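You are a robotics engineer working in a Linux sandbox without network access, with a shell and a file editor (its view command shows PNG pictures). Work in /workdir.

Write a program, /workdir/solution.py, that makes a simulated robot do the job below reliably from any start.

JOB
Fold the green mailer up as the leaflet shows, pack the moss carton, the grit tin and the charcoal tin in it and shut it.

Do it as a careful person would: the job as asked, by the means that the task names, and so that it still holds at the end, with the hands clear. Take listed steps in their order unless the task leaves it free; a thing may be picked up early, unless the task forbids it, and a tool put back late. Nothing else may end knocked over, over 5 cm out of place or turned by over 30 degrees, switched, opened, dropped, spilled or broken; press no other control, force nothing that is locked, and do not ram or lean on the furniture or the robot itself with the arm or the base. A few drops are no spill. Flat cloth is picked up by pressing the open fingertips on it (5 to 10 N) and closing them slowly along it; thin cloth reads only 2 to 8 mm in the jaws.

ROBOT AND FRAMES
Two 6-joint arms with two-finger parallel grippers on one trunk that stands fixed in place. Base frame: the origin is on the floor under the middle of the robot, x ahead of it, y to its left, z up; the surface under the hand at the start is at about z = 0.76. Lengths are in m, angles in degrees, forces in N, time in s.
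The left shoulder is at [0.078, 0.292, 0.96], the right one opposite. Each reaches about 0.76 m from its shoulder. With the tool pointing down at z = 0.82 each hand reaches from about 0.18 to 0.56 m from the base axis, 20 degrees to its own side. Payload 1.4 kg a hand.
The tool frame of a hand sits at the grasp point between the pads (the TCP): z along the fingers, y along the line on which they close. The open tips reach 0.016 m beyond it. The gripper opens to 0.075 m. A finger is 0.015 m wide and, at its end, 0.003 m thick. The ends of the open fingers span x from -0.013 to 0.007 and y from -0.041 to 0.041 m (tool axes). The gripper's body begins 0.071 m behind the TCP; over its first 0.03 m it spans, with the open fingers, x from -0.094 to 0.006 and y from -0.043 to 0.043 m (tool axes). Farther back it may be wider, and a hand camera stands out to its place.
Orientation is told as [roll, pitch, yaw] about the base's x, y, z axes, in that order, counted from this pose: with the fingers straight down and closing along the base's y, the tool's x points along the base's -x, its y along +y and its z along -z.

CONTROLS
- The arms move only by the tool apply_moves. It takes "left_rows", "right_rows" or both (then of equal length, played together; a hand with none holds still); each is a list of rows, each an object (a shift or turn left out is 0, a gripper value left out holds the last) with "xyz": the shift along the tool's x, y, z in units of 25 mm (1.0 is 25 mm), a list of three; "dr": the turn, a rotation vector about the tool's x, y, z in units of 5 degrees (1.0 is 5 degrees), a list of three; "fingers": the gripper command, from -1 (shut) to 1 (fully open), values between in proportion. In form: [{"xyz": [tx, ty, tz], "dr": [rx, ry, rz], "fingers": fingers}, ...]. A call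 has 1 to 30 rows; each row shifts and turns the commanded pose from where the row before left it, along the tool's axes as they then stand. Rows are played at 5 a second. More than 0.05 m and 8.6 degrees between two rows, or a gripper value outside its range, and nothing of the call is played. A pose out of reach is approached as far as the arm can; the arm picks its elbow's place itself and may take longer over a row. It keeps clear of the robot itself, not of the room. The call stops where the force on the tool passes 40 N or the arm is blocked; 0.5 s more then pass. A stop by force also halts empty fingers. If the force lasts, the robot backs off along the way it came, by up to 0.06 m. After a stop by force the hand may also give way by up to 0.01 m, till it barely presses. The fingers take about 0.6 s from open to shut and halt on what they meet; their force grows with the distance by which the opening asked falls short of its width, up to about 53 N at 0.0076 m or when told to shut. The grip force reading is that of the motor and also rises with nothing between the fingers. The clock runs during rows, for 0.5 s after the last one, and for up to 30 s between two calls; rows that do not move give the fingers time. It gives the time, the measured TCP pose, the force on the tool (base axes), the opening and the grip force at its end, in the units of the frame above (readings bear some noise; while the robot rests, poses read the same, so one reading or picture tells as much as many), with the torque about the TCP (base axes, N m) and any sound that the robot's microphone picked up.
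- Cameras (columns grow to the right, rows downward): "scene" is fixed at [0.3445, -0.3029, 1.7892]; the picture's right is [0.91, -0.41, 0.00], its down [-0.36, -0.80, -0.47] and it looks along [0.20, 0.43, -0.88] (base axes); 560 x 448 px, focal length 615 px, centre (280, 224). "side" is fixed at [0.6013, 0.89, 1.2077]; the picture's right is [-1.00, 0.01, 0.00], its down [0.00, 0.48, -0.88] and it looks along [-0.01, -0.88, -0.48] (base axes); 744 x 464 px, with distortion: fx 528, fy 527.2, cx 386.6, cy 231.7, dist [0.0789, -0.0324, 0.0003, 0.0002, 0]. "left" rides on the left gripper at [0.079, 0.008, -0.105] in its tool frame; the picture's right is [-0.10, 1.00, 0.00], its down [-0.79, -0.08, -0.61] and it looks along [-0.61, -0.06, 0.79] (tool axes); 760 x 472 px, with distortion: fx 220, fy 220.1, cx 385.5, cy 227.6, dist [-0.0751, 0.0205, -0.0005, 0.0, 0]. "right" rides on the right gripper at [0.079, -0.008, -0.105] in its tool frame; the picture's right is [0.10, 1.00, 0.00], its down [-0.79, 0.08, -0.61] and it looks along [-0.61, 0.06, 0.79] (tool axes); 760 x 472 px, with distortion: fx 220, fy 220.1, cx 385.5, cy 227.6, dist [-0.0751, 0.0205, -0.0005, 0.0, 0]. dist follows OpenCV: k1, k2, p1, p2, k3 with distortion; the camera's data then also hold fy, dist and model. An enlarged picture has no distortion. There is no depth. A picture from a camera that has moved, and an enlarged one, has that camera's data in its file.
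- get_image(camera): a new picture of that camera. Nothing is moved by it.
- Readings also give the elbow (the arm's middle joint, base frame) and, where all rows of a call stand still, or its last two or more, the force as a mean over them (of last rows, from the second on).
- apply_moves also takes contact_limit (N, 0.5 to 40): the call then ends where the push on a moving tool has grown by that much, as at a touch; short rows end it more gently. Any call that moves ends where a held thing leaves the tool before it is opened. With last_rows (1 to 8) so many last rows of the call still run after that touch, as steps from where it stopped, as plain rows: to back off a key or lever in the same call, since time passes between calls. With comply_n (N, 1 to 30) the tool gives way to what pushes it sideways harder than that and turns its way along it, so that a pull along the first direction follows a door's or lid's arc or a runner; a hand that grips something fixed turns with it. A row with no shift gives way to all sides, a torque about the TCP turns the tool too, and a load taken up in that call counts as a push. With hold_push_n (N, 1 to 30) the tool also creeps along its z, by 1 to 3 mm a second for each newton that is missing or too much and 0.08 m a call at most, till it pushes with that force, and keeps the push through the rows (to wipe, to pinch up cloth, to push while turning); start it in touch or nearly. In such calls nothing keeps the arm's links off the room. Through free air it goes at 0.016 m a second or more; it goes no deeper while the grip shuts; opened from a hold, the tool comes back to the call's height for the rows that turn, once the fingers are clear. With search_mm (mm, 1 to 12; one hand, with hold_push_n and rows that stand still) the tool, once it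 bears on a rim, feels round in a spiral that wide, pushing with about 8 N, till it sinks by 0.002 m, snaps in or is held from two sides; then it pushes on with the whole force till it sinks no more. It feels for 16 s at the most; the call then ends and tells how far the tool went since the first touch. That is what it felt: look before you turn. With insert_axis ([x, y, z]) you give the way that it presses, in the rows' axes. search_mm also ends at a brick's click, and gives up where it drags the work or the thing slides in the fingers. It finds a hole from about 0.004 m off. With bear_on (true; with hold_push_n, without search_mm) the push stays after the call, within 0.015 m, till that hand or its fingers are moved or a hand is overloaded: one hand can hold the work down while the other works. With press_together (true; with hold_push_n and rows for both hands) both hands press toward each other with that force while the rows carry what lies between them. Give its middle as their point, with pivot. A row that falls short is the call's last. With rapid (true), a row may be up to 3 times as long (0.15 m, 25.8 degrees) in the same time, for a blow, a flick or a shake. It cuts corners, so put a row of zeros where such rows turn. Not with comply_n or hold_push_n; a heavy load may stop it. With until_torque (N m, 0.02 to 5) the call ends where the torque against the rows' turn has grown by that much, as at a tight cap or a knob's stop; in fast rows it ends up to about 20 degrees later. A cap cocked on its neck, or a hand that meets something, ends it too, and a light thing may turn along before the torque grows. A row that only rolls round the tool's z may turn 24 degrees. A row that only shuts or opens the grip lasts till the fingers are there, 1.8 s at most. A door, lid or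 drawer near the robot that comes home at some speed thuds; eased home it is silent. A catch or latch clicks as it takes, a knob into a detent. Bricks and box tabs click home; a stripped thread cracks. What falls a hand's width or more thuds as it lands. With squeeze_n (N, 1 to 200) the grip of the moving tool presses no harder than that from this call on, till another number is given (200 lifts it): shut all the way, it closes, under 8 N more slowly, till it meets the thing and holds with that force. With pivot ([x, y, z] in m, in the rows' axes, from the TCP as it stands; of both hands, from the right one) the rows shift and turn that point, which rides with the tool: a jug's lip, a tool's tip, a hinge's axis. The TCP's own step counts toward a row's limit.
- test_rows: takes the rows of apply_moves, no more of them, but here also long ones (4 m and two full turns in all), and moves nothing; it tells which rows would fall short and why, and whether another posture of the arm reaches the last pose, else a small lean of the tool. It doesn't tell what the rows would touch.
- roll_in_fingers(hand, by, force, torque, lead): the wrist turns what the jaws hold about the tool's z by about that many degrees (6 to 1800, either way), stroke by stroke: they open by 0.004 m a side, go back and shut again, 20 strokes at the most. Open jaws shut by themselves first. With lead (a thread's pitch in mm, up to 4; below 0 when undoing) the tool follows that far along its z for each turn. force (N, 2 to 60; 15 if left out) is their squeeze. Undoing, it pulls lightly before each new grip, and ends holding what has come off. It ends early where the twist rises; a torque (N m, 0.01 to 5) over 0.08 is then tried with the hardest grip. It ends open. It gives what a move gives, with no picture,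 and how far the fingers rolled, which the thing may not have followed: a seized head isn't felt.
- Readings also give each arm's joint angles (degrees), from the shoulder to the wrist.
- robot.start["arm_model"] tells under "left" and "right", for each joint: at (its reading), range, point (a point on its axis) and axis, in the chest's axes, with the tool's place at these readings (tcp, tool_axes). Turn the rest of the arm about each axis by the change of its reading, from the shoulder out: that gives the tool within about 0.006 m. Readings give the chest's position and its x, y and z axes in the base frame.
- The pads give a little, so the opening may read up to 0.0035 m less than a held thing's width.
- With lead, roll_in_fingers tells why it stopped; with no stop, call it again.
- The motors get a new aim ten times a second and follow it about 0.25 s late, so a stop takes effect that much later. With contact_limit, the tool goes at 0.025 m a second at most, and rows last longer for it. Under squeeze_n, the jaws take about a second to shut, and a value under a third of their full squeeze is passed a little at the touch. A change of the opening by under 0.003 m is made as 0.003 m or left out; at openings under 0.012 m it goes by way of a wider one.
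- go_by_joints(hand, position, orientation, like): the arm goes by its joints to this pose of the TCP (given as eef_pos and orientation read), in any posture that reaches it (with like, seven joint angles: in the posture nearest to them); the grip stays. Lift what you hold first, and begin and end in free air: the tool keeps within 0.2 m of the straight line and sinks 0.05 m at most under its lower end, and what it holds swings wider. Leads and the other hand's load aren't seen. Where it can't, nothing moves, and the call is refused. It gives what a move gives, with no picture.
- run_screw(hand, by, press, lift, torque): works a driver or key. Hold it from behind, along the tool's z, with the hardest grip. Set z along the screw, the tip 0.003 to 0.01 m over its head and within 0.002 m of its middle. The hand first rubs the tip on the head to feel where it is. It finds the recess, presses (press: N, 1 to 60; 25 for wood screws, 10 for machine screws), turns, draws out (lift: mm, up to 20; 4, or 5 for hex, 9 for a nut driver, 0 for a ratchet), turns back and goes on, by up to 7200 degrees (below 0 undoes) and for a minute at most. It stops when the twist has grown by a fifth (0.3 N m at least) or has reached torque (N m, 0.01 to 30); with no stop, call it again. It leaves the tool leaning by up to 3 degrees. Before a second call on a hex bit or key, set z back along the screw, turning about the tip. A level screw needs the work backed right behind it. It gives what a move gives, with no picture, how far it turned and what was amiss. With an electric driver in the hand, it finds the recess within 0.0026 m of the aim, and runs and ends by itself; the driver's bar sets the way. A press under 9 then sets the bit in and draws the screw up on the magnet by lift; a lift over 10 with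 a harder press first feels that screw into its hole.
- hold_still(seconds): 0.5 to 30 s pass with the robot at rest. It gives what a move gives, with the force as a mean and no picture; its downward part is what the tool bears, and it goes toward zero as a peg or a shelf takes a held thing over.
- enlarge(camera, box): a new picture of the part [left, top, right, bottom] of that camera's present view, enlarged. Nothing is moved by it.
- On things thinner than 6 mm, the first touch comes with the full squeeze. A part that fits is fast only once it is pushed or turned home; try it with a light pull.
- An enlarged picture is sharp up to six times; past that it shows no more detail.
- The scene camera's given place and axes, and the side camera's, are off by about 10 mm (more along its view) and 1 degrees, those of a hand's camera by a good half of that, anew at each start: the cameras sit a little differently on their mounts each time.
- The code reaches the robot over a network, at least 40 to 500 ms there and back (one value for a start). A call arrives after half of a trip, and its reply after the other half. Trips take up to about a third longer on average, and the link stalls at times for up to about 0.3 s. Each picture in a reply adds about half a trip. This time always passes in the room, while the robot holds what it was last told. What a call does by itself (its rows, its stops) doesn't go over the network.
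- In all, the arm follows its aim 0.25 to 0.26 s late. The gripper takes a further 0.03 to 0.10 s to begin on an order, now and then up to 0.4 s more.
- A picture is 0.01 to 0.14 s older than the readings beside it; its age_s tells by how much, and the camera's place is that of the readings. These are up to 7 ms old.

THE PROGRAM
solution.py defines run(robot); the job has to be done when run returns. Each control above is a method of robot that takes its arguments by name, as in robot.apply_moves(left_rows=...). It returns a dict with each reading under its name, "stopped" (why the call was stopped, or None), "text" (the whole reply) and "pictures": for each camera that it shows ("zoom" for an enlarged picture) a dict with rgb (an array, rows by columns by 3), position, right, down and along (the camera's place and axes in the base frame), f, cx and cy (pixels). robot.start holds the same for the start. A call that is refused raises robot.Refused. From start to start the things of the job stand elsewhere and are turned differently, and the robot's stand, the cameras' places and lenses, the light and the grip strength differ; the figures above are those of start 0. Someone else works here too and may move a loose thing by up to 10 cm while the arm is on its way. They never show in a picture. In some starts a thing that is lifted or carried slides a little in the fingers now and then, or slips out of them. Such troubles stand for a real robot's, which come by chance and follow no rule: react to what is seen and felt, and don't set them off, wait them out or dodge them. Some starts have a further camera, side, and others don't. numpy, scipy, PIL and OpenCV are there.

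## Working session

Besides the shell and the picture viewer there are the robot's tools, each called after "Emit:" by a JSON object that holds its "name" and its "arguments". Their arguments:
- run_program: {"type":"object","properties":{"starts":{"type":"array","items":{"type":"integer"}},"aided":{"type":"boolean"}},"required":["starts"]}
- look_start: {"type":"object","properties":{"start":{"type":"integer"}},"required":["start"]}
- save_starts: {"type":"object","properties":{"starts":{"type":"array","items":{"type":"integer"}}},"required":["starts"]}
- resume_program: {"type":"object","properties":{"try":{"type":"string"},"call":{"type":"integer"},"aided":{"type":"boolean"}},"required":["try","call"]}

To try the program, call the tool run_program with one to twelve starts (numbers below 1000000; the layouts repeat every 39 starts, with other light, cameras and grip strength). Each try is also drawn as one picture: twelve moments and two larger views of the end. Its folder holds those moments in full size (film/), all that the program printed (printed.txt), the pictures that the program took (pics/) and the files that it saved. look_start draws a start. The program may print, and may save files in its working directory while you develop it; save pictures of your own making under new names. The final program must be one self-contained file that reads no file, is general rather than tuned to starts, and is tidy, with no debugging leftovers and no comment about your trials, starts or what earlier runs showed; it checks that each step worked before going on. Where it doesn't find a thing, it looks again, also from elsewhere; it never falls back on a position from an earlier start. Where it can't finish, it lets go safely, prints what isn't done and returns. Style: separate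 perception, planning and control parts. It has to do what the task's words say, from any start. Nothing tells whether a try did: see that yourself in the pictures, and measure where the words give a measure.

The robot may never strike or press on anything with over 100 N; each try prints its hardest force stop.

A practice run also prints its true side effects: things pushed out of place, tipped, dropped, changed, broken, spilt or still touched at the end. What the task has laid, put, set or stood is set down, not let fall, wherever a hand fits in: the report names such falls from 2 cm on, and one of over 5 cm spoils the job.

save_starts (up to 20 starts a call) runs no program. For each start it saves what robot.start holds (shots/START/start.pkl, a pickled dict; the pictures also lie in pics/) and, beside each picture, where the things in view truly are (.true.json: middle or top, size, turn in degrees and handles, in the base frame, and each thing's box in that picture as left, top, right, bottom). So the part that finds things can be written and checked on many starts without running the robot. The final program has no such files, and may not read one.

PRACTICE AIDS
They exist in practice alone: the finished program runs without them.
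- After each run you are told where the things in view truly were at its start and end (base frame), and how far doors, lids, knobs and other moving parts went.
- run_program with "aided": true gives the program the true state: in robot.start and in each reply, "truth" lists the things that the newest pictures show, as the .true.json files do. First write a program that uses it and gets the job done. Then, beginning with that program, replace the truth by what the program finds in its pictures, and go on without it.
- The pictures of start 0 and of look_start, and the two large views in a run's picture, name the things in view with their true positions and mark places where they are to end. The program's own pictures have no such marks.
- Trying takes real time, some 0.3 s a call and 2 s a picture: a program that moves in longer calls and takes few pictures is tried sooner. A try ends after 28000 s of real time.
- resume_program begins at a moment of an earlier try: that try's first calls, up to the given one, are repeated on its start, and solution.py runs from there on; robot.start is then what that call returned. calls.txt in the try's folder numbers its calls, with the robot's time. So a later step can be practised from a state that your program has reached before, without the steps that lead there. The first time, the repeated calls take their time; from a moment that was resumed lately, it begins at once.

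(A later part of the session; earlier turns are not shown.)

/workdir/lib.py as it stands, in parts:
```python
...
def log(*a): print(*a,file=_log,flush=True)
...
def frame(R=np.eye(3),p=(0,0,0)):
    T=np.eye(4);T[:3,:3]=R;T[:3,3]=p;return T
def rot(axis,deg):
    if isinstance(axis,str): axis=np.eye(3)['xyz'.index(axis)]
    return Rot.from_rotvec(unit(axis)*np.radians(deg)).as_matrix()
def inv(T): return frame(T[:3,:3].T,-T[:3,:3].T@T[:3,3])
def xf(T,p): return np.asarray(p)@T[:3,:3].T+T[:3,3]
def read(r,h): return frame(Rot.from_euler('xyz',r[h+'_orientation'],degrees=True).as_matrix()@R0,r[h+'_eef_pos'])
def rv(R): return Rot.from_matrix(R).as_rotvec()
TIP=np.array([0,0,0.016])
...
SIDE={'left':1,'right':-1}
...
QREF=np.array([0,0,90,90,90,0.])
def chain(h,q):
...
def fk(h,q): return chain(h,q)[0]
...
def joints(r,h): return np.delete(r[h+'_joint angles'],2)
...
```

```bash
cd /workdir && cat > per.py <<'E'
import cv2
TABLE=0.72
THICK=0.003
def _mirror(pts): return [(u,-v) for u,v in pts[::-1]]
def _panels():
    """name: (parent, point on hinge, hinge axis, outline) in mm of the flat blank"""
    P={'floor':(None,(0,0),(1,0),[(-56.5,-93.3),(56.5,-93.3),(56.5,93.3),(-56.5,93.3)]),
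       'front':('floor',(-56.5,0),(0,1),[(-56.5,-90),(-56.5,90),(-120.7,90),(-120.7,-90)]),
       'back':('floor',(56.5,0),(0,-1),[(56.5,-90),(121.5,-90),(121.5,90),(56.5,90)]),
       'lid':('back',(121.5,0),(0,-1),[(121.5,-83),(230.5,-83),(230.5,83),(121.5,83)]),
       'tuck':('lid',(230.5,0),(0,-1),[(230.5,-77.5),(268,-77.5),(278,-75),(285,-68),(288,-58),(288,58),(285,68),(278,75),(268,77.5),(230.5,77.5)])}
    ear=[(58.5,90),(118.5,90),(116.5,117),(102,142),(62,142),(58.5,138.5)]
    half={'front ear':('front',90,_mirror([(-u,-v) for u,v in ear])),'back ear':('back',90,ear),
          'outer':('floor',93.3,[(-57.5,93.3),(57.5,93.3),(57.5,158.3),(-57.5,158.3)]),
          'top':('outer',158.3,[(-57.5,158.3),(57.5,158.3),(57.5,165.2),(-57.5,165.2)]),
          'inner':('top',165.2,[(-54,165.2),(54,165.2),(51,227.5),(-51,227.5)]),
          'wing':('lid',83,[(123.5,83),(223,83),(203,138),(169,138),(152,126),(138,112.5),(128,98)])}
    for side,s in (('left',1),('right',-1)):
        for name,(parent,v,pts) in half.items():
            P[side+' '+name]=(parent if parent in P else side+' '+parent,(0,s*v),(s,0),pts if s>0 else _mirror(pts))
    return {k:(p,np.array([*h,0])/1000,np.array([*a,0.]),np.array(o)/1000) for k,(p,h,a,o) in P.items()}
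PANELS=_panels(); NAMES=list(PANELS)
def panel_frames(B,ang):
    F={}
    for k,(p,h,a,_) in PANELS.items():
        if p is None: F[k]=B@frame(p=[0,0,THICK/2]); continue
        R=cv2.Rodrigues(a*np.radians(ang.get(k,0.)))[0]; F[k]=F[p]@frame(R,h-R@h)
    return F
def _samples(step=0.006):
    """points along the cut edges: panel index, place, direction"""
    idx=[];pts=[];dirs=[]
    for i,(k,(p,h,a,o)) in enumerate(PANELS.items()):
        for A,Bb in zip(o,np.roll(o,-1,0)):
            L=np.linalg.norm(Bb-A); d=(Bb-A)/L; n=max(1,int(round(L/step)))
            for t in (np.arange(n)+.5)/n:
                m=A+d*L*t; out=m+np.array([d[1],-d[0]])*0.0006
                if any(cv2.pointPolygonTest((o2*1000).astype(np.float32),tuple(out*1000),False)>=0 for k2,(_,_,_,o2) in PANELS.items() if k2!=k): continue
                if k=='front' and abs(m[1])<.014 and m[0]<-.1: continue
                if 'inner' in k and abs(m[1])>.22 and .015<abs(m[0])<.044: continue
                idx.append(i);pts.append([*m,0]);dirs.append([*d,0])
    for s in(1,-1):
        for u0 in(-.0295,.0295):
            for du in(-.007,0,.007):
                idx+=[0,0]; pts+=[[u0+du,s*.0843,0],[u0+du,s*.0886,0]]; dirs+=[[-s,0,0],[s,0,0]]
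    return np.array(idx),np.array(pts),np.array(dirs,float)
S_IDX,S_PT,S_DIR=_samples()
class Cam:
    def __init__(s,pic):
        s.rgb=pic['rgb']; s.K=np.array([pic['f'],pic.get('fy',pic['f'])]); s.c=np.array([pic['cx'],pic['cy']],float)
        s.dist=np.asarray(pic.get('dist',np.zeros(5)),float)
        U,_,V=np.linalg.svd(np.stack([pic['right'],pic['down'],pic['along']],1)); s.T=frame(U@V,pic['position'])
    def px(s,P,T=None):
        T=s.T if T is None else T
        D=(P-T[:3,3])@T[:3,:3]; z=np.maximum(D[...,2:],1e-3); q=D[...,:2]/z; r2=(q*q).sum(-1,keepdims=True); k1,k2,p1,p2,k3=s.dist
        x,y=q[...,:1],q[...,1:]
        q=q*(1+r2*(k1+r2*(k2+r2*k3)))+np.concatenate([2*p1*x*y+p2*(r2+2*x*x),p1*(r2+2*y*y)+2*p2*x*y],-1)
        return q*s.K+s.c-0.5
def twist(x): return frame(cv2.Rodrigues(np.asarray(x[3:6],float))[0],x[:3])
def sample(img,P): return cv2.remap(img,P[...,0].astype(np.float32),P[...,1].astype(np.float32),cv2.INTER_LINEAR,borderMode=cv2.BORDER_REPLICATE)
E
cat > t10.py <<'E'
exec(open('lib.py').read()); exec(open('per.py').read())
import pickle,sys
from scipy.optimize import least_squares
def fit(c,T,B):
    img=cv2.GaussianBlur(c.rgb.astype(np.float32),(0,0),.7); G=img[...,1]-img[...,0]; rat=np.log((img[...,1]+8)/(img[...,0]+8))
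    dark=(img.max(2)<70)&(rat<.15)
    P=xf(B,S_PT+[0,0,THICK]); D=S_DIR@B[:3,:3].T; H,W=G.shape
    for R in (30,20,12,6,3,2):
        p=c.px(P,T); t=c.px(P+D*1e-3,T)-p; n=np.c_[-t[:,1],t[:,0]]; n/=np.linalg.norm(n,axis=1)[:,None]+1e-9
        out=c.px(P+np.cross(D,[0,0,1])*1e-3,T)-p; n*=np.sign((n*out).sum(1))[:,None]
        s=np.arange(-R-2,R+2.1,.5); L=p[:,None]+n[:,None]*s[None,:,None]
        g=sample(G,L); r=sample(rat,L); dg=g[:,:-4]-g[:,4:]
        score=dg*(r[:,:-4]>.22)*(r[:,4:]<.2)*np.exp(-(s[2:-2]/R)**2)
        j=np.clip(score.argmax(1),1,dg.shape[1]-2); i=np.arange(len(j))
        a,b,cc=dg[i,j-1],dg[i,j],dg[i,j+1]; off=s[2:-2][j]+.5*np.clip((a-cc)/(2*(a-2*b+cc)-1e-9),-1,1)
        q=p+n*off[:,None]
        ok=(score.max(1)>8)&(q[:,0]>3)&(q[:,0]<W-4)&(q[:,1]>3)&(q[:,1]<H-4)&((P-T[:3,3])@T[:3,2]>.03)
        ok&=sample(dark.astype(np.float32),q[:,None]+n[:,None]*np.array([3,5,7.])[None,:,None]).mean(1)<.6
        if R>6: ok&=(sample(rat,q[:,None]+n[:,None]*np.array([4,6.])[None,:,None])<.15).all(1)
        f=lambda x:((c.px(P[ok],T@twist(x))-q[ok])*n[ok]).sum(1)
        so=least_squares(lambda x:np.r_[f(x),x[:3]/.02,x[3:]/.06],np.zeros(6),loss='cauchy',f_scale=max(.5,R/6),x_scale=[.01]*3+[.03]*3)
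        T=T@twist(so.x)
    res=f(np.zeros(6)); return T,ok,q,n,res
if __name__=='__main__':
  R={}
  for st in (9,22,4):
    tr,out=pickle.load(open(f'runs/017_start{st}/cal.pkl','rb')); m=tr['green mailer']; B=frame(rot('z',m['yaw']+90),[*m['centre'][:2],TABLE])
    R[st]=[]
    for o in out:
        if o['kind']!='view': continue
        c=Cam(o['pic']); T,ok,q,n,res=fit(c,c.T,B); E=inv(c.T)@T; M=read(o['r'],o['h'])
        tip=xf(inv(c.T),xf(M,TIP))
        print(st,o['h'],ok.sum(),'res %.2f'%np.median(abs(res)),'cam err',np.round(1000*E[:3,3],1),np.round(np.degrees(rv(E[:3,:3])),1),'tip',np.round(1000*(xf(T,tip)-xf(M,TIP)),1))
        R[st].append((o['h'],o['r'],c,T,B))
  pickle.dump({s:[(h,r,c.T,T,B) for h,r,c,T,B in v] for s,v in R.items()},open('pnp.pkl','wb'))
  # mosaic
  k=4; U,V=np.meshgrid(np.arange(-135,300,1/k),np.arange(240,-240,-1/k)); P=np.stack([U,V,0*U+3],-1)/1000
  acc=0;wt=1e-9
  for st in R:
    for h,r,c,T,B in R[st]:
        W=xf(B,P); p=c.px(W,T); d=W-T[:3,3]; dist=np.linalg.norm(d,axis=2); im=sample(c.rgb,p).astype(np.float32)
        w=(abs(d[...,2])/dist)**6/dist**4*(p[...,0]>0)*(p[...,0]<759)*(p[...,1]>0)*(p[...,1]<471)*(d@T[:3,2]>.02)*~((abs(p[...,0]-385)<(p[...,1]-185)*.8)&(abs(p[...,0]-385)<125))
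        acc=acc+im*w[...,None]; wt=wt+w
  M=(acc/wt[...,None]).astype(np.uint8); cv2.imwrite('v/mosaic.png',M[...,::-1])
  M=M.copy()
  for _,(_,_,_,o) in PANELS.items(): cv2.polylines(M,[np.round(np.c_[(o[:,0]*1000+135)*k,(240-o[:,1]*1000)*k]).astype(np.int32)],True,(255,0,255),1)
  cv2.imwrite('v/a.png',M[:1100,:,::-1])
E
time python3 t10.py | head -50
```

```text
9 left 198 res 0.28 cam err [-6.8  5.4 -7.6] [-3.1  1.6 -1.3] tip [-3.9 -2.3 14.8]
9 left 250 res 0.43 cam err [-9.6 -0.8 -4.8] [-3.3  1.6 -2.1] tip [-0.8 -6.7  8.1]
9 left 248 res 0.46 cam err [  0.2   5.4 -15.7] [ 1.1 -2.2 -3. ] tip [-3.3 -0.9 17.1]
9 left 251 res 0.45 cam err [ 4.8  0.5 -5.5] [-0.3 -2.8 -2. ] tip [ 2.6 -0.1  5.9]
9 left 273 res 0.48 cam err [  0.    1.3 -10.6] [-1.  -2.  -2.8] tip [-0.9 -1.2 12.5]
9 left 203 res 0.40 cam err [ -3.3   6.1 -12.7] [-0.6 -1.6 -4. ] tip [-1.2 -4.9 16.2]
9 left 224 res 0.23 cam err [-9.   2.3 -8.5] [-2.4 -1.1 -1.8] tip [-4.7 -1.6 16.2]
9 left 142 res 0.07 cam err [-10.6   5.4  -4.5] [-2.9  0.4 -0.6] tip [-5.4 -2.3 15.3]
9 left 242 res 0.16 cam err [-11.8   5.2  -9.3] [-2.9  0.8 -3.2] tip [ -6.  -10.7  13.8]
9 left 244 res 0.24 cam err [-8.   1.9 -6. ] [-3.  -0.1 -0.6] tip [-2.2 -2.1 13.4]
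9 left 159 res 0.33 cam err [-5.5 -1.8 -7.7] [-2.7 -0.3 -0.9] tip [-2.8 -0.1 10.6]
9 left 243 res 0.48 cam err [-6.6 -2.1 -4.7] [-2.9  1.3 -0.1] tip [-0.8 -0.9  7.5]
9 left 173 res 0.13 cam err [-6.3 -2.1 -6.4] [-2.3 -1.2 -2.8] tip [ 0.8 -7.9  9.1]
9 left 193 res 0.45 cam err [  4.7   5.8 -12.9] [ 0.2 -2.4 -2.3] tip [-4.9  2.9 13.3]
9 left 248 res 0.37 cam err [-7.8  8.9 -6.4] [-1.4  3.2  1. ] tip [-3.9  0.1 13.6]
9 left 161 res 0.44 cam err [ -2.6   6.9 -12.4] [-0.6 -0.9 -4.3] tip [-4.2 -5.2 14.7]
9 right 179 res 0.05 cam err [ 1.3 -3.8  1.4] [0.7 0.2 0.1] tip [ 1.6 -2.8 -5.2]
9 right 228 res 0.29 cam err [-0.7 -6.   4.1] [-0.5 -0.5 -0.3] tip [-0.1  2.1 -6.3]
9 right 246 res 0.48 cam err [ 1.2 -2.8  2.5] [ 0.8 -0.3  0.1] tip [ 1.  -2.3 -4.7]
9 right 202 res 0.12 cam err [ 0.7 -3.4  2. ] [0.9 0.2 0.1] tip [ 0.5 -1.6 -5.8]
9 right 223 res 0.24 cam err [ 0.8 -7.9  4. ] [-0.8 -0.5 -0.5] tip [-0.5  1.2 -7.2]
9 right 197 res 0.36 cam err [-1.3 -6.9  2.5] [-0.6 -0.  -0.1] tip [ 0.8  1.1 -6.1]
9 right 202 res 0.44 cam err [ 2.4 -5.6  2.4] [-0.4 -0.4  0. ] tip [ 0.   0.3 -5.4]
9 right 251 res 0.46 cam err [-1.2 -5.9  4.7] [-1.  -0.6 -0.2] tip [ 2.  -0.2 -6.2]
9 right 225 res 0.42 cam err [-4.5 -7.1  5.5] [-1.7  0.7  0.2] tip [ 3.  -0.3 -6.2]
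9 right 185 res 0.47 cam err [ 3.1 -5.4  1.6] [ 0.  -0.7  0.1] tip [-1.7  3.4 -4.5]
9 right 234 res 0.32 cam err [ 0.4 -6.7  2.8] [-0.4 -0.3 -0.4] tip [ 0.2 -0.4 -6.4]
9 right 141 res 0.11 cam err [ 5.2 -2.9  2.7] [0.7 0.9 0.6] tip [-2.6 -0.2 -8.9]
9 right 186 res 0.31 cam err [-4.1 -8.9  2.8] [-1.5  0.8  0.2] tip [ 0.6  1.4 -6. ]
9 right 194 res 0.44 cam err [-4.1 -8.4  6.8] [-1.8  0.4  0.2] tip [ 0.5  3.1 -8. ]
9 right 139 res 0.41 cam err [-3.6 -7.6  4.9] [-1.4  0.3  0.3] tip [ 1.   2.8 -6.6]
9 right 216 res 0.45 cam err [ -3.9 -10.1   5. ] [-1.8  0.6  0.1] tip [ 1.4 -0.  -7.8]
22 left 169 res 0.48 cam err [2.9 2.8 1.5] [-1.8 -1.5  2.2] tip [ 3.5 -2.   6.5]
22 left 146 res 0.45 cam err [ 5.9 -0.9  4.1] [-2.  -2.6  2.7] tip [ 5.5 -1.5 -1.5]
22 left 222 res 0.52 cam err [3.  1.1 3.2] [-1.9 -1.6  1.8] tip [ 5.7 -3.5  1.6]
22 left 156 res 0.42 cam err [6.3 0.8 1.1] [-0.8 -2.8  1.2] tip [0.7 2.6 0.8]
22 left 235 res 0.47 cam err [6.5 0.8 1.8] [-1.  -3.5  1.6] tip [ 3.1  2.2 -1.3]
22 left 199 res 0.40 cam err [3.6 0.3 2.2] [-1.6 -2.7  1.7] tip [5.3 1.5 1.2]
22 left 192 res 0.51 cam err [ 5.5  1.1 -0.4] [-1.1 -2.9  1.2] tip [1.5 1.5 3.6]
22 left 228 res 0.43 cam err [ 6.2 -2.5  2.8] [-1.1 -3.3  2. ] tip [ 1.4 -0.1 -2.9]
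22 left 216 res 0.46 cam err [4.  0.1 3.9] [-1.4 -1.6  3.1] tip [ 3.4 -3.9  1.6]
22 left 201 res 0.49 cam err [ 4.7 -0.   2.4] [-1.5 -1.4  2.9] tip [ 3.5 -3.   1.9]
22 left 139 res 0.40 cam err [4.6 1.  3.6] [-1.9 -1.9  2.5] tip [ 6.6 -0.5  1.8]
22 left 212 res 0.47 cam err [ 3.7 -0.2  2.9] [-1.9 -1.8  2.6] tip [ 4.5 -2.7  1.6]
22 left 156 res 0.49 cam err [6.1 2.4 0.3] [-1.  -2.9  1.6] tip [1.3 4.5 1.5]
22 left 142 res 0.39 cam err [4.8 1.2 3.1] [-1.4 -1.1  2.4] tip [ 3.3 -5.1  1.2]
22 left 219 res 0.46 cam err [3.8 3.9 2.8] [-1.2 -1.2  3. ] tip [ 1.  -5.5  5.4]
22 left 151 res 0.46 cam err [5.9 4.2 0.6] [-0.8 -2.8  1.4] tip [2.2 2.9 5.2]
22 right 132 res 0.42 cam err [ 6.5 -5.6  1.8] [-1.6  2.1  1.6] tip [ 3.1 11.1  4.3]
22 right 154 res 0.45 cam err [ 8.5 -2.  -3.2] [-1.   1.4  3.3] tip [ 4.5 11.4  4.1]
real	0m48.066s
user	0m42.175s
sys	0m6.775s
```

View /workdir/v/a.png

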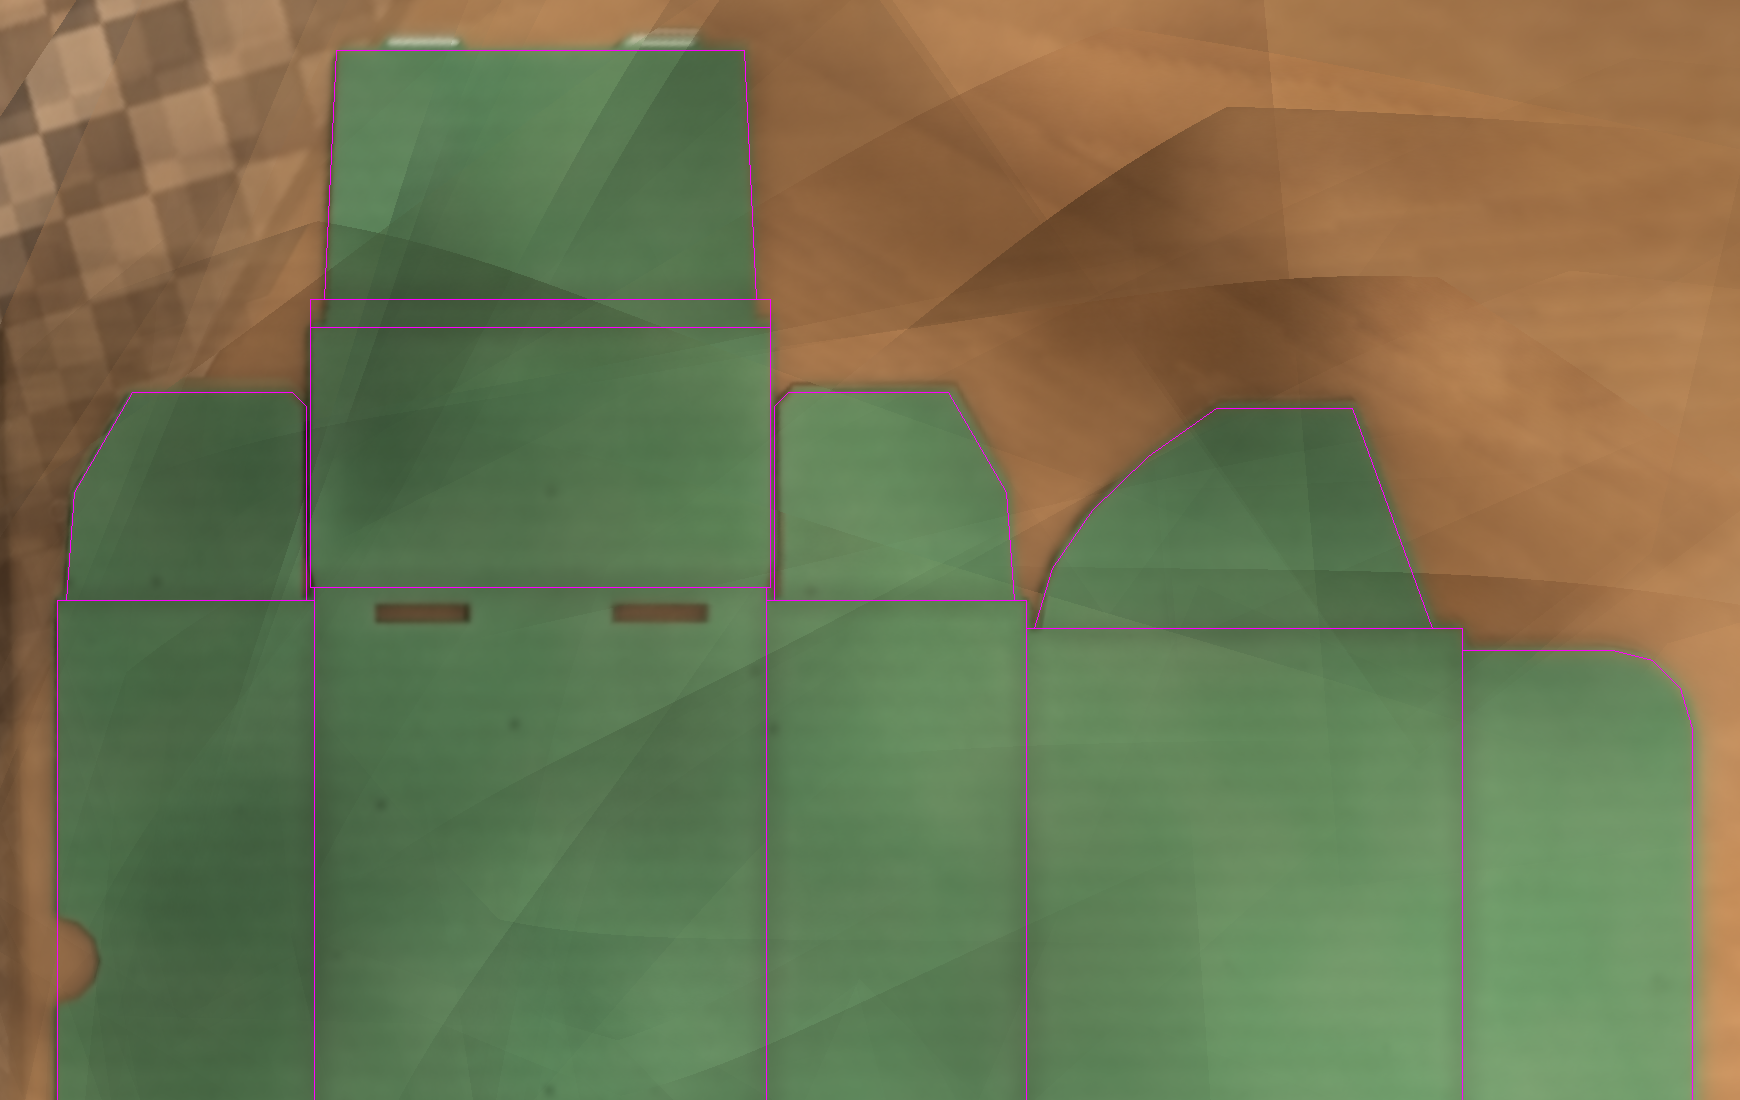

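```bash
cd /workdir && python3 - <<'E'
s=open('per.py').read()
s=s.replace("[(-57.5,158.3),(57.5,158.3),(57.5,165.2),(-57.5,165.2)]","[(-54.5,158.3),(54.5,158.3),(54.5,165.2),(-54.5,165.2)]")
s=s.replace("(116.5,117),(102,142),(62,142),(58.5,138.5)","(117,117),(103,143.5),(62,143.5),(58.5,140)").replace("(203,138),(169,138),(152,126),(138,112.5),(128,98)","(203,139),(169,139),(152,127),(137.5,113),(127.5,98)")
open('per.py','w').write(s)
s=open('t10.py').read()
s=s.replace("score=dg*(r[:,:-4]>.22)*(r[:,4:]<.2)*np.exp(-(s[2:-2]/R)**2)","pk=(dg>=np.roll(dg,1,1))&(dg>=np.roll(dg,-1,1)); pk[:,[0,-1]]=0; score=pk*dg*(r[:,:-4]>.22)*(r[:,4:]<.25)*np.exp(-(s[2:-2]/R)**2)")
s=s.replace("(30,20,12,6,3,2)","(30,20,12,8,5,3,3)")
s=s[:s.index("        print(st,")]+'''        if st==9: print(st,o['h'],ok.sum(),'res %.2f'%np.median(abs(res)),'cam err',np.round(1000*E[:3,3],1),np.round(np.degrees(rv(E[:3,:3])),1),'tip',np.round(1000*(xf(T,tip)-xf(M,TIP)),1))
        R[st].append((o['h'],o['r'],c,T,B))
        P=xf(B,S_PT+[0,0,THICK]); D=S_DIR@B[:3,:3].T; sc=((c.px(P+np.cross(D,[0,0,1])*1e-3,T)-c.px(P,T))*n).sum(1)
        for i,rr in zip(np.flatnonzero(ok),res):
            if abs(rr)<3: RES.append((i,-rr,sc[i]))
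  pickle.dump({s:[(h,r,c.T,T,B) for h,r,c,T,B in v] for s,v in R.items()},open('pnp.pkl','wb'))
  RES=np.array(RES); I=RES[:,0].astype(int)
  from collections import defaultdict
  G=defaultdict(list)
  for i in range(len(S_PT)):
      d=S_DIR[i]*([1,1,1] if S_PT[i,1]>0 else [-1,1,1]); k=NAMES[S_IDX[i]].replace('left ','').replace('right ','')
      G[k,round(np.degrees(np.arctan2(d[1],d[0]))),round(abs(S_PT[i,1])*1000) if k=='floor' else 0].append(i)
  for k,ii in G.items():
      m=np.isin(I,ii)&(RES[:,2]>.6)
      if m.sum()>10: print(k,np.round(1000*S_PT[ii[0],:2]),m.sum(),'%.2f mm'%np.median(RES[m,1]/RES[m,2]))
'''
s=s.replace("  R={}\n","  R={};RES=[]\n")
open('t10.py','w').write(s)
E
time python3 t10.py
```

```text
9 left 10 res 0.42 cam err [ -9.6 -13.1   0.5] [-8.3 -0.6  0.8] tip [ -1.2 -11.6   7.1]
9 left 56 res 0.62 cam err [-7.8 -2.7 -4. ] [-3.7  1.1 -2.2] tip [-0.6 -6.   6.9]
9 left 9 res 0.07 cam err [ 29.5 -20.2  -0.7] [ -3.4 -13.8   7. ] tip [ -0.3 -14.9   2.7]
9 left 5 res 0.10 cam err [  6.4   4.4 -27.6] [  5.8  -3.6 -17.4] tip [  2.2 -11.5  29.6]
9 left 36 res 0.51 cam err [ 28.5  69.2 -31.4] [  6.6  -7.3 -10.9] tip [ 0.8 44.2 48.4]
9 left 21 res 0.12 cam err [-14.4  11.9 -15.4] [ 0.2  0.2 -3.1] tip [ 2.3 -7.2 22.9]
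9 left 18 res 0.37 cam err [-10.9   3.4  -7. ] [-1.9 -0.7 -1.7] tip [-3.6 -2.9 16. ]
9 left 4 res 1.11 cam err [-8.2 23.5  8. ] [ 3.6 -7.4  7.4] tip [ -9.8 -20.1  18.5]
9 left 18 res 0.31 cam err [ -5.5  19.2 -12. ] [-0.7  0.4 -3. ] tip [-5.4 -6.5 23. ]
9 left 40 res 0.41 cam err [-4.7 -1.3 -4.8] [-3.6 -0.6 -0.6] tip [-1.6 -1.5 10.8]
9 left 15 res 0.24 cam err [ -4.4   1.7 -12.9] [-2.  -0.9 -1.2] tip [-5.4  2.5 14.8]
9 left 47 res 0.43 cam err [-14.1  13.7  -7.9] [-0.9  2.5  1.6] tip [ 2.1 -4.  19. ]
9 left 36 res 0.38 cam err [-0.5 -1.1 -6.2] [-2.1 -2.  -3.1] tip [ 0.7 -4.1  8.6]
9 left 31 res 0.64 cam err [ 31.9 -41.2 -14.1] [-9.5 -8.3  1.3] tip [-19.  -17.5   3.6]
9 left 8 res 0.11 cam err [-23.3   0.4  38.1] [ -5.3   4.2 -11. ] tip [ -1.2 -41.8  -7. ]
9 left 1 res 0.00 cam err [7.2 1.1 0.1] [ 0.5 -0.2  1.9] tip [-4.4  4.8 -2.5]
9 right 20 res 0.44 cam err [-2.6 -0.5  5.4] [1.4 0.5 1. ] tip [ 4.   1.7 -5. ]
9 right 45 res 0.32 cam err [-4.  -3.7 -0.8] [-0.1  0.2 -0.1] tip [-1.6 -2.5 -4.1]
9 right 7 res 0.45 cam err [ 12.9 -61.7 -37.5] [-6.3 -2.3 -6.4] tip [ -1.1 -59.    0.6]
9 right 23 res 0.43 cam err [ -5.7  -5.2 -12.4] [-1.5  2.4  1.6] tip [ -0.8 -11.1   5.4]
9 right 14 res 0.31 cam err [ 71.6   7.1 -74.1] [-8.7  3.9 -1.8] tip [-63.4  42.7  84.8]
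9 right 34 res 0.14 cam err [-0.1 -3.9  0.1] [ 0. -1.  0.] tip [-0.4 -1.5 -4.5]
9 right 31 res 0.20 cam err [13.2 -4.6  6.7] [-0.6 -1.3 -0.8] tip [-0.1  9.2 -8.1]
9 right 51 res 0.51 cam err [-5.5 -0.4  1.5] [-0.2 -0.5  0.4] tip [ 2.7 -5.4 -2.9]
9 right 14 res 0.29 cam err [-7.3  3.4 -2.9] [-2.5 -1.1 -0.4] tip [ -3.6 -13.9   1.4]
9 right 25 res 0.29 cam err [-4.2 -4.3  8.4] [1.3 0.4 0.8] tip [ 4.8  4.9 -9.2]
9 right 29 res 0.22 cam err [-3.  -8.5  8. ] [-0.7  0.4  0.3] tip [ 4.1  1.3 -9.8]
9 right 21 res 0.13 cam err [5.1 2.6 0.2] [2.2 0.8 0.5] tip [-3.6 -2.3 -6.5]
9 right 24 res 0.21 cam err [-1.5 -9.9  6.3] [-1.8 -0.2  0.1] tip [ 3.6  0.9 -7.8]
9 right 11 res 0.27 cam err [ 24.2  18.7 -78.7] [1.9 1.  2.9] tip [-23.7 -12.9  80.5]
9 right 23 res 0.26 cam err [ 1.8 -4.3 -3.6] [-0.3 -0.3  0.3] tip [-3.5  3.2  1.8]
9 right 29 res 0.18 cam err [-1.3 -4.8 -6. ] [-0.1  1.   0.4] tip [-6.4  4.   0.2]
('floor', 90, 90) [ 56. -90.] 14 0.00 mm
('floor', -90, 90) [-56.  90.] 16 0.16 mm
('front', -90, 0) [-121.   87.] 16 0.01 mm
('front ear', 90, 0) [-58.  93.] 156 -0.42 mm
('back ear', -90, 0) [ 58. 137.] 88 -0.31 mm
('outer', 90, 0) [58. 96.] 129 -0.13 mm
('outer', -90, 0) [-58. 155.] 177 -0.11 mm
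('inner', -93, 0) [-51. 224.] 12 -0.03 mm
('wing', -105, 0) [127.  96.] 13 -0.05 mm
('floor', 180, 84) [-36.  84.] 58 -0.13 mm
('floor', 0, 89) [-36.  89.] 35 -0.32 mm
real	0m5.446s
user	0m5.374s
sys	0m0.231s
```

```bash
cd /workdir && python3 - <<'E'
s=open('t10.py').read()
s=s.replace("(r[:,:-4]>.22)*(r[:,4:]<.25)","(sample(rat,L[:,2:-2]-2.5*n[:,None])>.2)*(sample(rat,L[:,2:-2]+n[:,None])<.25)")
open('t10.py','w').write(s)
E
time python3 t10.py
```

```text
9 left 211 res 0.28 cam err [-6.8  5.5 -7.3] [-3.   1.5 -1.3] tip [-3.7 -2.4 14.6]
9 left 262 res 0.36 cam err [-9.5  0.  -4.5] [-3.2  1.5 -2.1] tip [-0.4 -7.   8.1]
9 left 260 res 0.39 cam err [ -0.8   5.2 -15.2] [ 1.1 -2.  -3. ] tip [-2.7 -1.  16.9]
9 left 254 res 0.30 cam err [ 4.   0.2 -5.5] [-0.3 -2.7 -2. ] tip [ 3.  -0.5  5.9]
9 left 288 res 0.41 cam err [-0.8  1.6 -9.8] [-0.9 -1.8 -2.8] tip [-0.2 -1.2 12. ]
9 left 210 res 0.29 cam err [ -4.    7.6 -12.3] [-0.3 -1.4 -4. ] tip [-0.7 -4.4 16.7]
9 left 227 res 0.25 cam err [-11.1   2.7  -7.7] [-2.3 -0.7 -1.8] tip [-4.2 -2.8 16.6]
9 left 148 res 0.27 cam err [-11.6   6.7  -3.7] [-2.6  0.6 -0.6] tip [-5.1 -3.2 15.9]
9 left 251 res 0.30 cam err [-11.9   6.3  -9.1] [-2.7  0.8 -3.2] tip [ -5.7 -11.   14.2]
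9 left 255 res 0.36 cam err [-6.7  3.5 -6.8] [-2.7 -0.2 -0.8] tip [-2.3 -0.8 14. ]
9 left 165 res 0.33 cam err [-7.7 -0.8 -7.8] [-2.4  0.1 -1. ] tip [-3.  -1.1 11.5]
9 left 250 res 0.36 cam err [-6.5 -1.8 -4.2] [-2.8  1.3 -0.2] tip [-0.5 -1.2  7.2]
9 left 191 res 0.39 cam err [-7.8  0.5 -7. ] [-1.7 -0.9 -2.9] tip [ 1.4 -8.4 10.4]
9 left 202 res 0.38 cam err [  4.5   5.7 -12.5] [ 0.2 -2.3 -2.2] tip [-4.7  2.9 12.9]
9 left 250 res 0.27 cam err [-7.5  8.3 -7.2] [-1.4  3.2  1. ] tip [-3.9  1.  13.4]
9 left 161 res 0.31 cam err [ -2.9   6.5 -12. ] [-0.6 -0.8 -4.2] tip [-3.9 -5.  14.2]
9 right 182 res 0.21 cam err [ 1.2 -3.7  1.6] [0.9 0.2 0.1] tip [ 1.6 -2.7 -5.5]
9 right 245 res 0.27 cam err [-0.8 -5.4  4.4] [-0.3 -0.5 -0.2] tip [ 0.3  2.2 -6.3]
9 right 255 res 0.26 cam err [ 0.4 -5.   1.8] [ 0.5 -0.1 -0. ] tip [ 1.6 -3.8 -5. ]
9 right 209 res 0.22 cam err [ 0.4 -4.3  1.2] [ 0.8  0.4 -0. ] tip [ 0.6 -2.8 -6. ]
9 right 236 res 0.30 cam err [ 0.9 -6.9  4.3] [-0.6 -0.5 -0.4] tip [-0.1  1.4 -6.9]
9 right 216 res 0.31 cam err [-1.8 -6.2  1.8] [-0.4 -0.1 -0. ] tip [ 0.5  0.2 -5.9]
9 right 210 res 0.35 cam err [ 1.6 -5.7  2.7] [-0.4 -0.2  0.1] tip [ 0.3  0.  -5.7]
9 right 270 res 0.32 cam err [-1.4 -5.2  5.1] [-0.8 -0.5 -0.1] tip [ 2.4 -0.1 -6.3]
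9 right 233 res 0.33 cam err [-3.5 -6.1  5.3] [-1.5  0.5  0.2] tip [ 3.1 -0.4 -5.6]
9 right 191 res 0.33 cam err [-0.4 -6.9  2.6] [-0.1 -0.2  0.2] tip [-0.2  2.7 -6.8]
9 right 237 res 0.23 cam err [ 0.4 -5.8  3.4] [-0.2 -0.3 -0.3] tip [ 0.6  0.1 -6.3]
9 right 150 res 0.32 cam err [ 5.7 -2.6  3.1] [0.8 0.8 0.6] tip [-2.8  0.2 -9.1]
9 right 208 res 0.27 cam err [-4.  -7.9  2.6] [-1.3  0.8  0.2] tip [ 0.5  1.2 -5.7]
9 right 211 res 0.38 cam err [-4.  -8.1  7.2] [-1.7  0.3  0.2] tip [ 0.8  3.1 -8.3]
9 right 153 res 0.34 cam err [-3.3 -7.3  4.9] [-1.2  0.2  0.3] tip [ 1.1  2.8 -6.5]
9 right 231 res 0.37 cam err [-2.2 -9.4  4.6] [-1.6  0.4  0.1] tip [ 1.4  1.  -7.1]
('floor', 90, 90) [ 56. -90.] 69 -0.53 mm
('floor', -90, 90) [-56.  90.] 54 -0.20 mm
('front', -90, 0) [-121.   87.] 1012 0.08 mm
('back', 180, 0) [119. -90.] 79 0.58 mm
('back', 90, 0) [122. -87.] 81 -0.91 mm
('lid', 180, 0) [227. -83.] 24 -0.62 mm
('lid', 90, 0) [230. -80.] 16 -0.57 mm
('tuck', 180, 0) [234. -78.] 411 -0.05 mm
('tuck', 166, 0) [270. -77.] 87 -0.52 mm
('tuck', 135, 0) [280. -73.] 38 -0.71 mm
('tuck', 107, 0) [286. -66.] 32 -0.20 mm
('tuck', 90, 0) [288. -55.] 173 0.17 mm
('front ear', 135, 0) [-60. 142.] 64 -1.83 mm
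('front ear', 180, 0) [-65. 144.] 370 -0.77 mm
('front ear', -118, 0) [-104.  141.] 277 -0.12 mm
('front ear', -93, 0) [-117.  114.] 311 0.17 mm
('front ear', 90, 0) [-58.  93.] 595 -1.28 mm
('back ear', 93, 0) [118.  93.] 365 0.26 mm
('back ear', 118, 0) [116. 120.] 266 -0.03 mm
('back ear', 180, 0) [100. 144.] 519 -1.29 mm
('back ear', -135, 0) [ 60. 142.] 70 -2.56 mm
('back ear', -90, 0) [ 58. 137.] 383 -1.89 mm
('outer', 90, 0) [58. 96.] 751 -0.23 mm
('outer', -90, 0) [-58. 155.] 837 -0.32 mm
('top', 90, 0) [ 54. 162.] 75 -0.83 mm
('top', -90, 0) [-54. 162.] 82 -1.01 mm
('inner', 93, 0) [ 54. 168.] 637 -0.19 mm
('inner', 180, 0) [ 48. 228.] 229 0.14 mm
('inner', -93, 0) [-51. 224.] 670 -0.51 mm
('wing', 110, 0) [222.  86.] 245 0.07 mm
('wing', 180, 0) [200. 139.] 347 -1.32 mm
('wing', -145, 0) [166. 137.] 251 -1.09 mm
('wing', -136, 0) [150. 125.] 300 -0.57 mm
('wing', -124, 0) [136. 110.] 307 0.06 mm
('wing', -105, 0) [127.  96.] 244 -0.02 mm
('floor', 180, 84) [-36.  84.] 594 -0.02 mm
('floor', 0, 89) [-36.  89.] 557 -0.33 mm
real	0m6.400s
user	0m6.360s
sys	0m0.227s
```

```bash
cd /workdir && python3 - <<'E'
s=open('per.py').read()
s=s.replace("[(58.5,90),(118.5,90),(117,117),(103,143.5),(62,143.5),(58.5,140)]","[(60,90),(118.8,90),(117.2,117),(103.6,142.5),(63.5,142.5),(60,139)]").replace("(203,139),(169,139),(152,127),(137.5,113)","(203.5,137.7),(169,137.7),(152.5,126.3),(137.5,113)")
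s=s.replace("54.5,","54,").replace("(-54,165.2),(54,165.2),(51,227.5),(-51,227.5)","(-54,165.2),(54,165.2),(50.6,227.6),(-50.6,227.6)").replace("(278,-75),(285,-68),(288,-58),(288,58),(285,68),(278,75)","(278,-74.5),(285,-67.5),(288,-58),(288,58),(285,67.5),(278,74.5)")
open('per.py','w').write(s)
E
python3 t10.py | tail -38 | awk '{ if ($(NF-1)>0.4 || $(NF-1)<-0.4) print }'
cat > t11.py <<'E'
exec(open('lib.py').read()); exec(open('per.py').read())
import pickle
from scipy.optimize import least_squares
R=pickle.load(open('pnp.pkl','rb'))
MASS=[(2,[.2,0,1.284],1.0),(3,[.36,0,1.25],.47),(4,[.325,0,1.2],.4),(5,[.315,0,1.12],.7),(1,[.08,0,1.1],1.4)]
def grav(h,q):
    T,P,A,L=chain(h,q); tau=np.zeros(6)
    for i,c,m in MASS:
        p=xf(L[i],np.array(c)+[0,.3*SIDE[h],0]); tau[:i+1]+=(np.cross(p-P[:i+1],[0,0,-9.81*m])*A[:i+1]).sum(1)
    return tau
for st in R:
  for h in SIDE:
    D=[d for d in R[st] if d[0]==h]; Q=[joints(d[1],h) for d in D]; M=[read(d[1],h) for d in D]; G=np.array([grav(h,q) for q in Q])
    X=inv(M[0])@D[0][2]; dQ=np.sign(np.diff(np.r_[[Q[0]],Q],axis=0))
    def res(x,mode):
        out=[]
        for d,q,m,g,dq in zip(D,Q,M,G,dQ):
            dl=x[6:12].copy()
            if 'g' in mode: dl+=x[15:21]*g
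            if 's' in mode: dl+=x[21:27]*np.sign(g)
            if 'b' in mode: dl+=x[27:33]*dq
            if 'k' in mode: dl+=x[33:39]*(q-QREF)/57.3
            C=frame(rot('z',x[14]),[x[12]/1000,x[13]/1000,0])@fk(h,q+dl)@inv(fk(h,q))@m@X@twist(np.r_[x[:3]/1000,np.radians(x[3:6])])
            E=inv(d[3])@C; tip=xf(inv(X),TIP)
            out.append(np.r_[1000*(xf(C,tip)-xf(d[3],tip)),np.degrees(rv(E[:3,:3]))*3])
        return np.array(out)
    pri=np.r_[[5]*3,[.7]*3,[3]*6,.4,.4,.3,[1]*6,[.5]*6,[.5]*6,[2]*6]
    for mode in ('','g','s','b','k','gs'):
        so=least_squares(lambda x:np.r_[res(x,mode).ravel(),x/pri*.6],np.zeros(39),loss='soft_l1'); r=res(so.x,mode); x=so.x
        print(st,h,'%-2s'%mode,'rms',np.round(np.sqrt((r**2).mean(0))/[1,1,1,3,3,3],2),*(('X',np.round(x[:6],1),'dq',np.round(x[6:12],1)) if mode in('','g') else ()),*[np.round(x[15+6*i:21+6*i],2) for i,k in enumerate('gsbk') if k in mode])
E
time python3 t11.py
```

```text
('back', 90, 0) [122. -87.] 81 -0.80 mm
('lid', 180, 0) [227. -83.] 22 -0.67 mm
('lid', 90, 0) [230. -80.] 16 -0.54 mm
('tuck', 135, 0) [280. -73.] 35 -0.46 mm
('back ear', -135, 0) [ 62. 141.] 95 -0.73 mm
('top', 90, 0) [ 54. 162.] 75 -0.48 mm
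9 left    rms [0.6  1.06 0.46 0.14 0.18 0.09] X [-0.8  6.7 -5.4  0.4  0.1 -0. ] dq [ 3.   0.5 -0.9 -3.2 -0.3  2. ]
9 left g  rms [0.61 0.84 0.39 0.13 0.11 0.07] X [-0.9  5.3 -3.6  0.5  0.1  0. ] dq [ 2.6 -0.8 -0.6 -3.3 -0.5  2. ] [-0.    0.06  0.09  0.25  0.74  0.09]
9 left s  rms [0.59 1.07 0.5  0.13 0.13 0.08] [ 0.    0.01 -0.02  0.14  0.09 -0.01]
9 left b  rms [0.5  0.56 0.44 0.12 0.16 0.09] [-0.14 -0.02 -0.03  0.03 -0.03 -0.01]
9 left k  rms [0.47 0.64 0.33 0.1  0.1  0.06] [-0.42 -0.13 -0.56 -0.56 -0.49 -0.04]
9 left gs rms [0.6  0.84 0.38 0.14 0.1  0.07] [-0.    0.06  0.09  0.26  0.38  0.1 ] [ 0.   -0.02 -0.02  0.    0.09  0.  ]
9 right    rms [0.96 0.52 0.71 0.09 0.15 0.13] X [-1.  -3.4  1.9 -0.4  0.7  0.6] dq [0.3 0.3 0.1 0.  1.5 0.4]
9 right g  rms [0.91 0.48 0.56 0.09 0.13 0.13] X [-1.  -3.8  2.6 -0.3  0.7  0.6] dq [ 0.3 -0.5  0.3 -0.2  1.6  0.5] [ 0.    0.05  0.    0.16 -0.16  0.5 ]
9 right s  rms [0.94 0.53 0.68 0.11 0.15 0.13] [-0.    0.01  0.    0.   -0.05  0.07]
9 right b  rms [0.56 0.41 0.5  0.07 0.14 0.09] [-0.12  0.05  0.02  0.   -0.08 -0.04]
9 right k  rms [0.87 0.49 0.56 0.08 0.13 0.12] [-0.18  0.27 -0.05 -0.12  0.02 -0.06]
9 right gs rms [0.9  0.47 0.56 0.09 0.13 0.12] [ 0.    0.05  0.01  0.17 -0.45  0.14] [-0.   -0.01  0.01 -0.    0.05  0.05]
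22 left    rms [0.79 1.07 0.49 0.15 0.17 0.15] X [-0.2  3.2  3.3 -0.6 -0.3 -0. ] dq [ 0.7  0.   0.1 -1.2  0.2 -2.8]
22 left g  rms [0.74 0.89 0.31 0.16 0.14 0.12] X [-0.3  2.3  4.5 -0.6 -0.3 -0. ] dq [ 0.5 -0.9 -0.1 -1.3  0.2 -2.8] [-0.    0.05  0.1   0.41  0.25  0.12]
22 left s  rms [0.78 1.06 0.48 0.15 0.17 0.15] [ 0.    0.    0.   -0.03 -0.02 -0.  ]
22 left b  rms [0.58 0.69 0.42 0.16 0.17 0.15] [-0.13 -0.01 -0.06  0.   -0.04 -0.  ]
22 left k  rms [0.62 0.75 0.4  0.14 0.12 0.16] [-0.67 -0.28 -0.5  -0.53 -0.21 -0.02]
22 left gs rms [0.75 0.89 0.31 0.16 0.15 0.12] [-0.    0.05  0.1   0.41  0.21 -0.02] [ 0.   -0.03 -0.   -0.03  0.01  0.03]
22 right    rms [1.06 1.09 0.78 0.16 0.22 0.13] X [ 6.3  1.6  6.  -0.9  0.5  0.1] dq [ 2.1  0.1  0.2 -2.8 -0.3  1.1]
22 right g  rms [1.06 1.04 0.73 0.11 0.21 0.12] X [ 6.3  0.7  6.8 -0.9  0.5  0.1] dq [ 1.9 -0.9  0.4 -2.9 -0.3  1. ] [0.   0.06 0.04 0.09 0.68 0.14]
22 right s  rms [1.07 1.06 0.8  0.1  0.22 0.11] [-0.   -0.    0.01 -0.07  0.14 -0.03]
22 right b  rms [0.99 0.55 0.66 0.11 0.16 0.12] [-0.14  0.05  0.01 -0.04 -0.09 -0.02]
22 right k  rms [0.61 0.83 0.74 0.12 0.19 0.1 ] [-0.74 -0.42 -0.45 -0.16 -0.52  0.02]
22 right gs rms [1.02 1.06 0.67 0.11 0.21 0.12] [ 0.    0.06  0.02  0.12 -0.03  0.23] [ 0.   -0.03  0.01 -0.07  0.17 -0.03]
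4 left    rms [0.82 1.26 0.94 0.27 0.22 0.18] X [ 2.6 -0.9  0.2 -0.4 -0.6 -0.5] dq [ 0.3 -0.3  0.9 -1.6  0.   0. ]
4 left g  rms [0.58 1.16 0.73 0.24 0.24 0.16] X [ 2.5 -1.9  1.6 -0.4 -0.6 -0.5] dq [ 0.1 -1.5  0.7 -1.7  0.  -0.1] [-0.    0.07  0.1   0.34 -0.07  0.37]
4 left s  rms [0.76 1.22 0.89 0.27 0.23 0.2 ] [ 0.   -0.01  0.02 -0.04 -0.12  0.01]
4 left b  rms [0.58 0.75 0.87 0.26 0.19 0.21] [-0.11 -0.05 -0.17 -0.03 -0.   -0.03]
4 left k  rms [0.67 0.98 0.79 0.22 0.21 0.2 ] [-0.28  0.1  -0.39 -0.56  0.05 -0.08]
4 left gs rms [0.57 1.12 0.74 0.25 0.25 0.16] [0.   0.07 0.1  0.32 0.13 0.17] [ 0.   -0.04  0.02 -0.04 -0.05  0.04]
4 right    rms [1.28 1.34 1.76 0.17 0.28 0.19] X [ 3.5 -0.3  5.3  0.3  0.3 -0.2] dq [ 2.3  0.9 -0.7 -2.8  0.  -4.4]
4 right g  rms [1.1  1.39 1.45 0.13 0.22 0.22] X [ 3.2 -1.7  6.9  0.3  0.3 -0.1] dq [ 2.3 -0.8  0.3 -3.   0.1 -4.4] [ 0.    0.11 -0.14  0.49  0.05  0.42]
4 right s  rms [1.22 1.3  1.75 0.18 0.29 0.19] [ 0.    0.03 -0.02 -0.07 -0.09  0.06]
4 right b  rms [1.35 0.82 1.51 0.15 0.22 0.12] [-0.17  0.1   0.04  0.02 -0.02  0.  ]
4 right k  rms [0.48 1.18 1.29 0.12 0.23 0.16] [-0.98  0.76  0.16 -0.17 -0.31 -0.07]
4 right gs rms [1.1  1.39 1.45 0.13 0.22 0.21] [-0.    0.11 -0.14  0.49  0.1   0.11] [ 0.   -0.02  0.01 -0.07 -0.01  0.06]
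real	1m4.395s
user	1m3.464s
sys	0m0.060s
```

```bash
cd /workdir
python3 - <<'E'
import pickle,cv2,numpy as np
rows=[]
for st in (9,22,4):
    tr,out=pickle.load(open(f'runs/017_start{st}/cal.pkl','rb'))
    ims=[]
    for o in out:
        if o['kind']=='fzoom' and o['r'][o['h']+'_opening']>.07:
            ims.append(o['pic']['rgb'][20:260,100:660])
    rows.append(np.hstack(ims))
cv2.imwrite('v/a.png',cv2.resize(np.vstack(rows),None,fx=1.5,fy=1.5,interpolation=cv2.INTER_CUBIC)[...,::-1])
E
```

```text
(no output)
```

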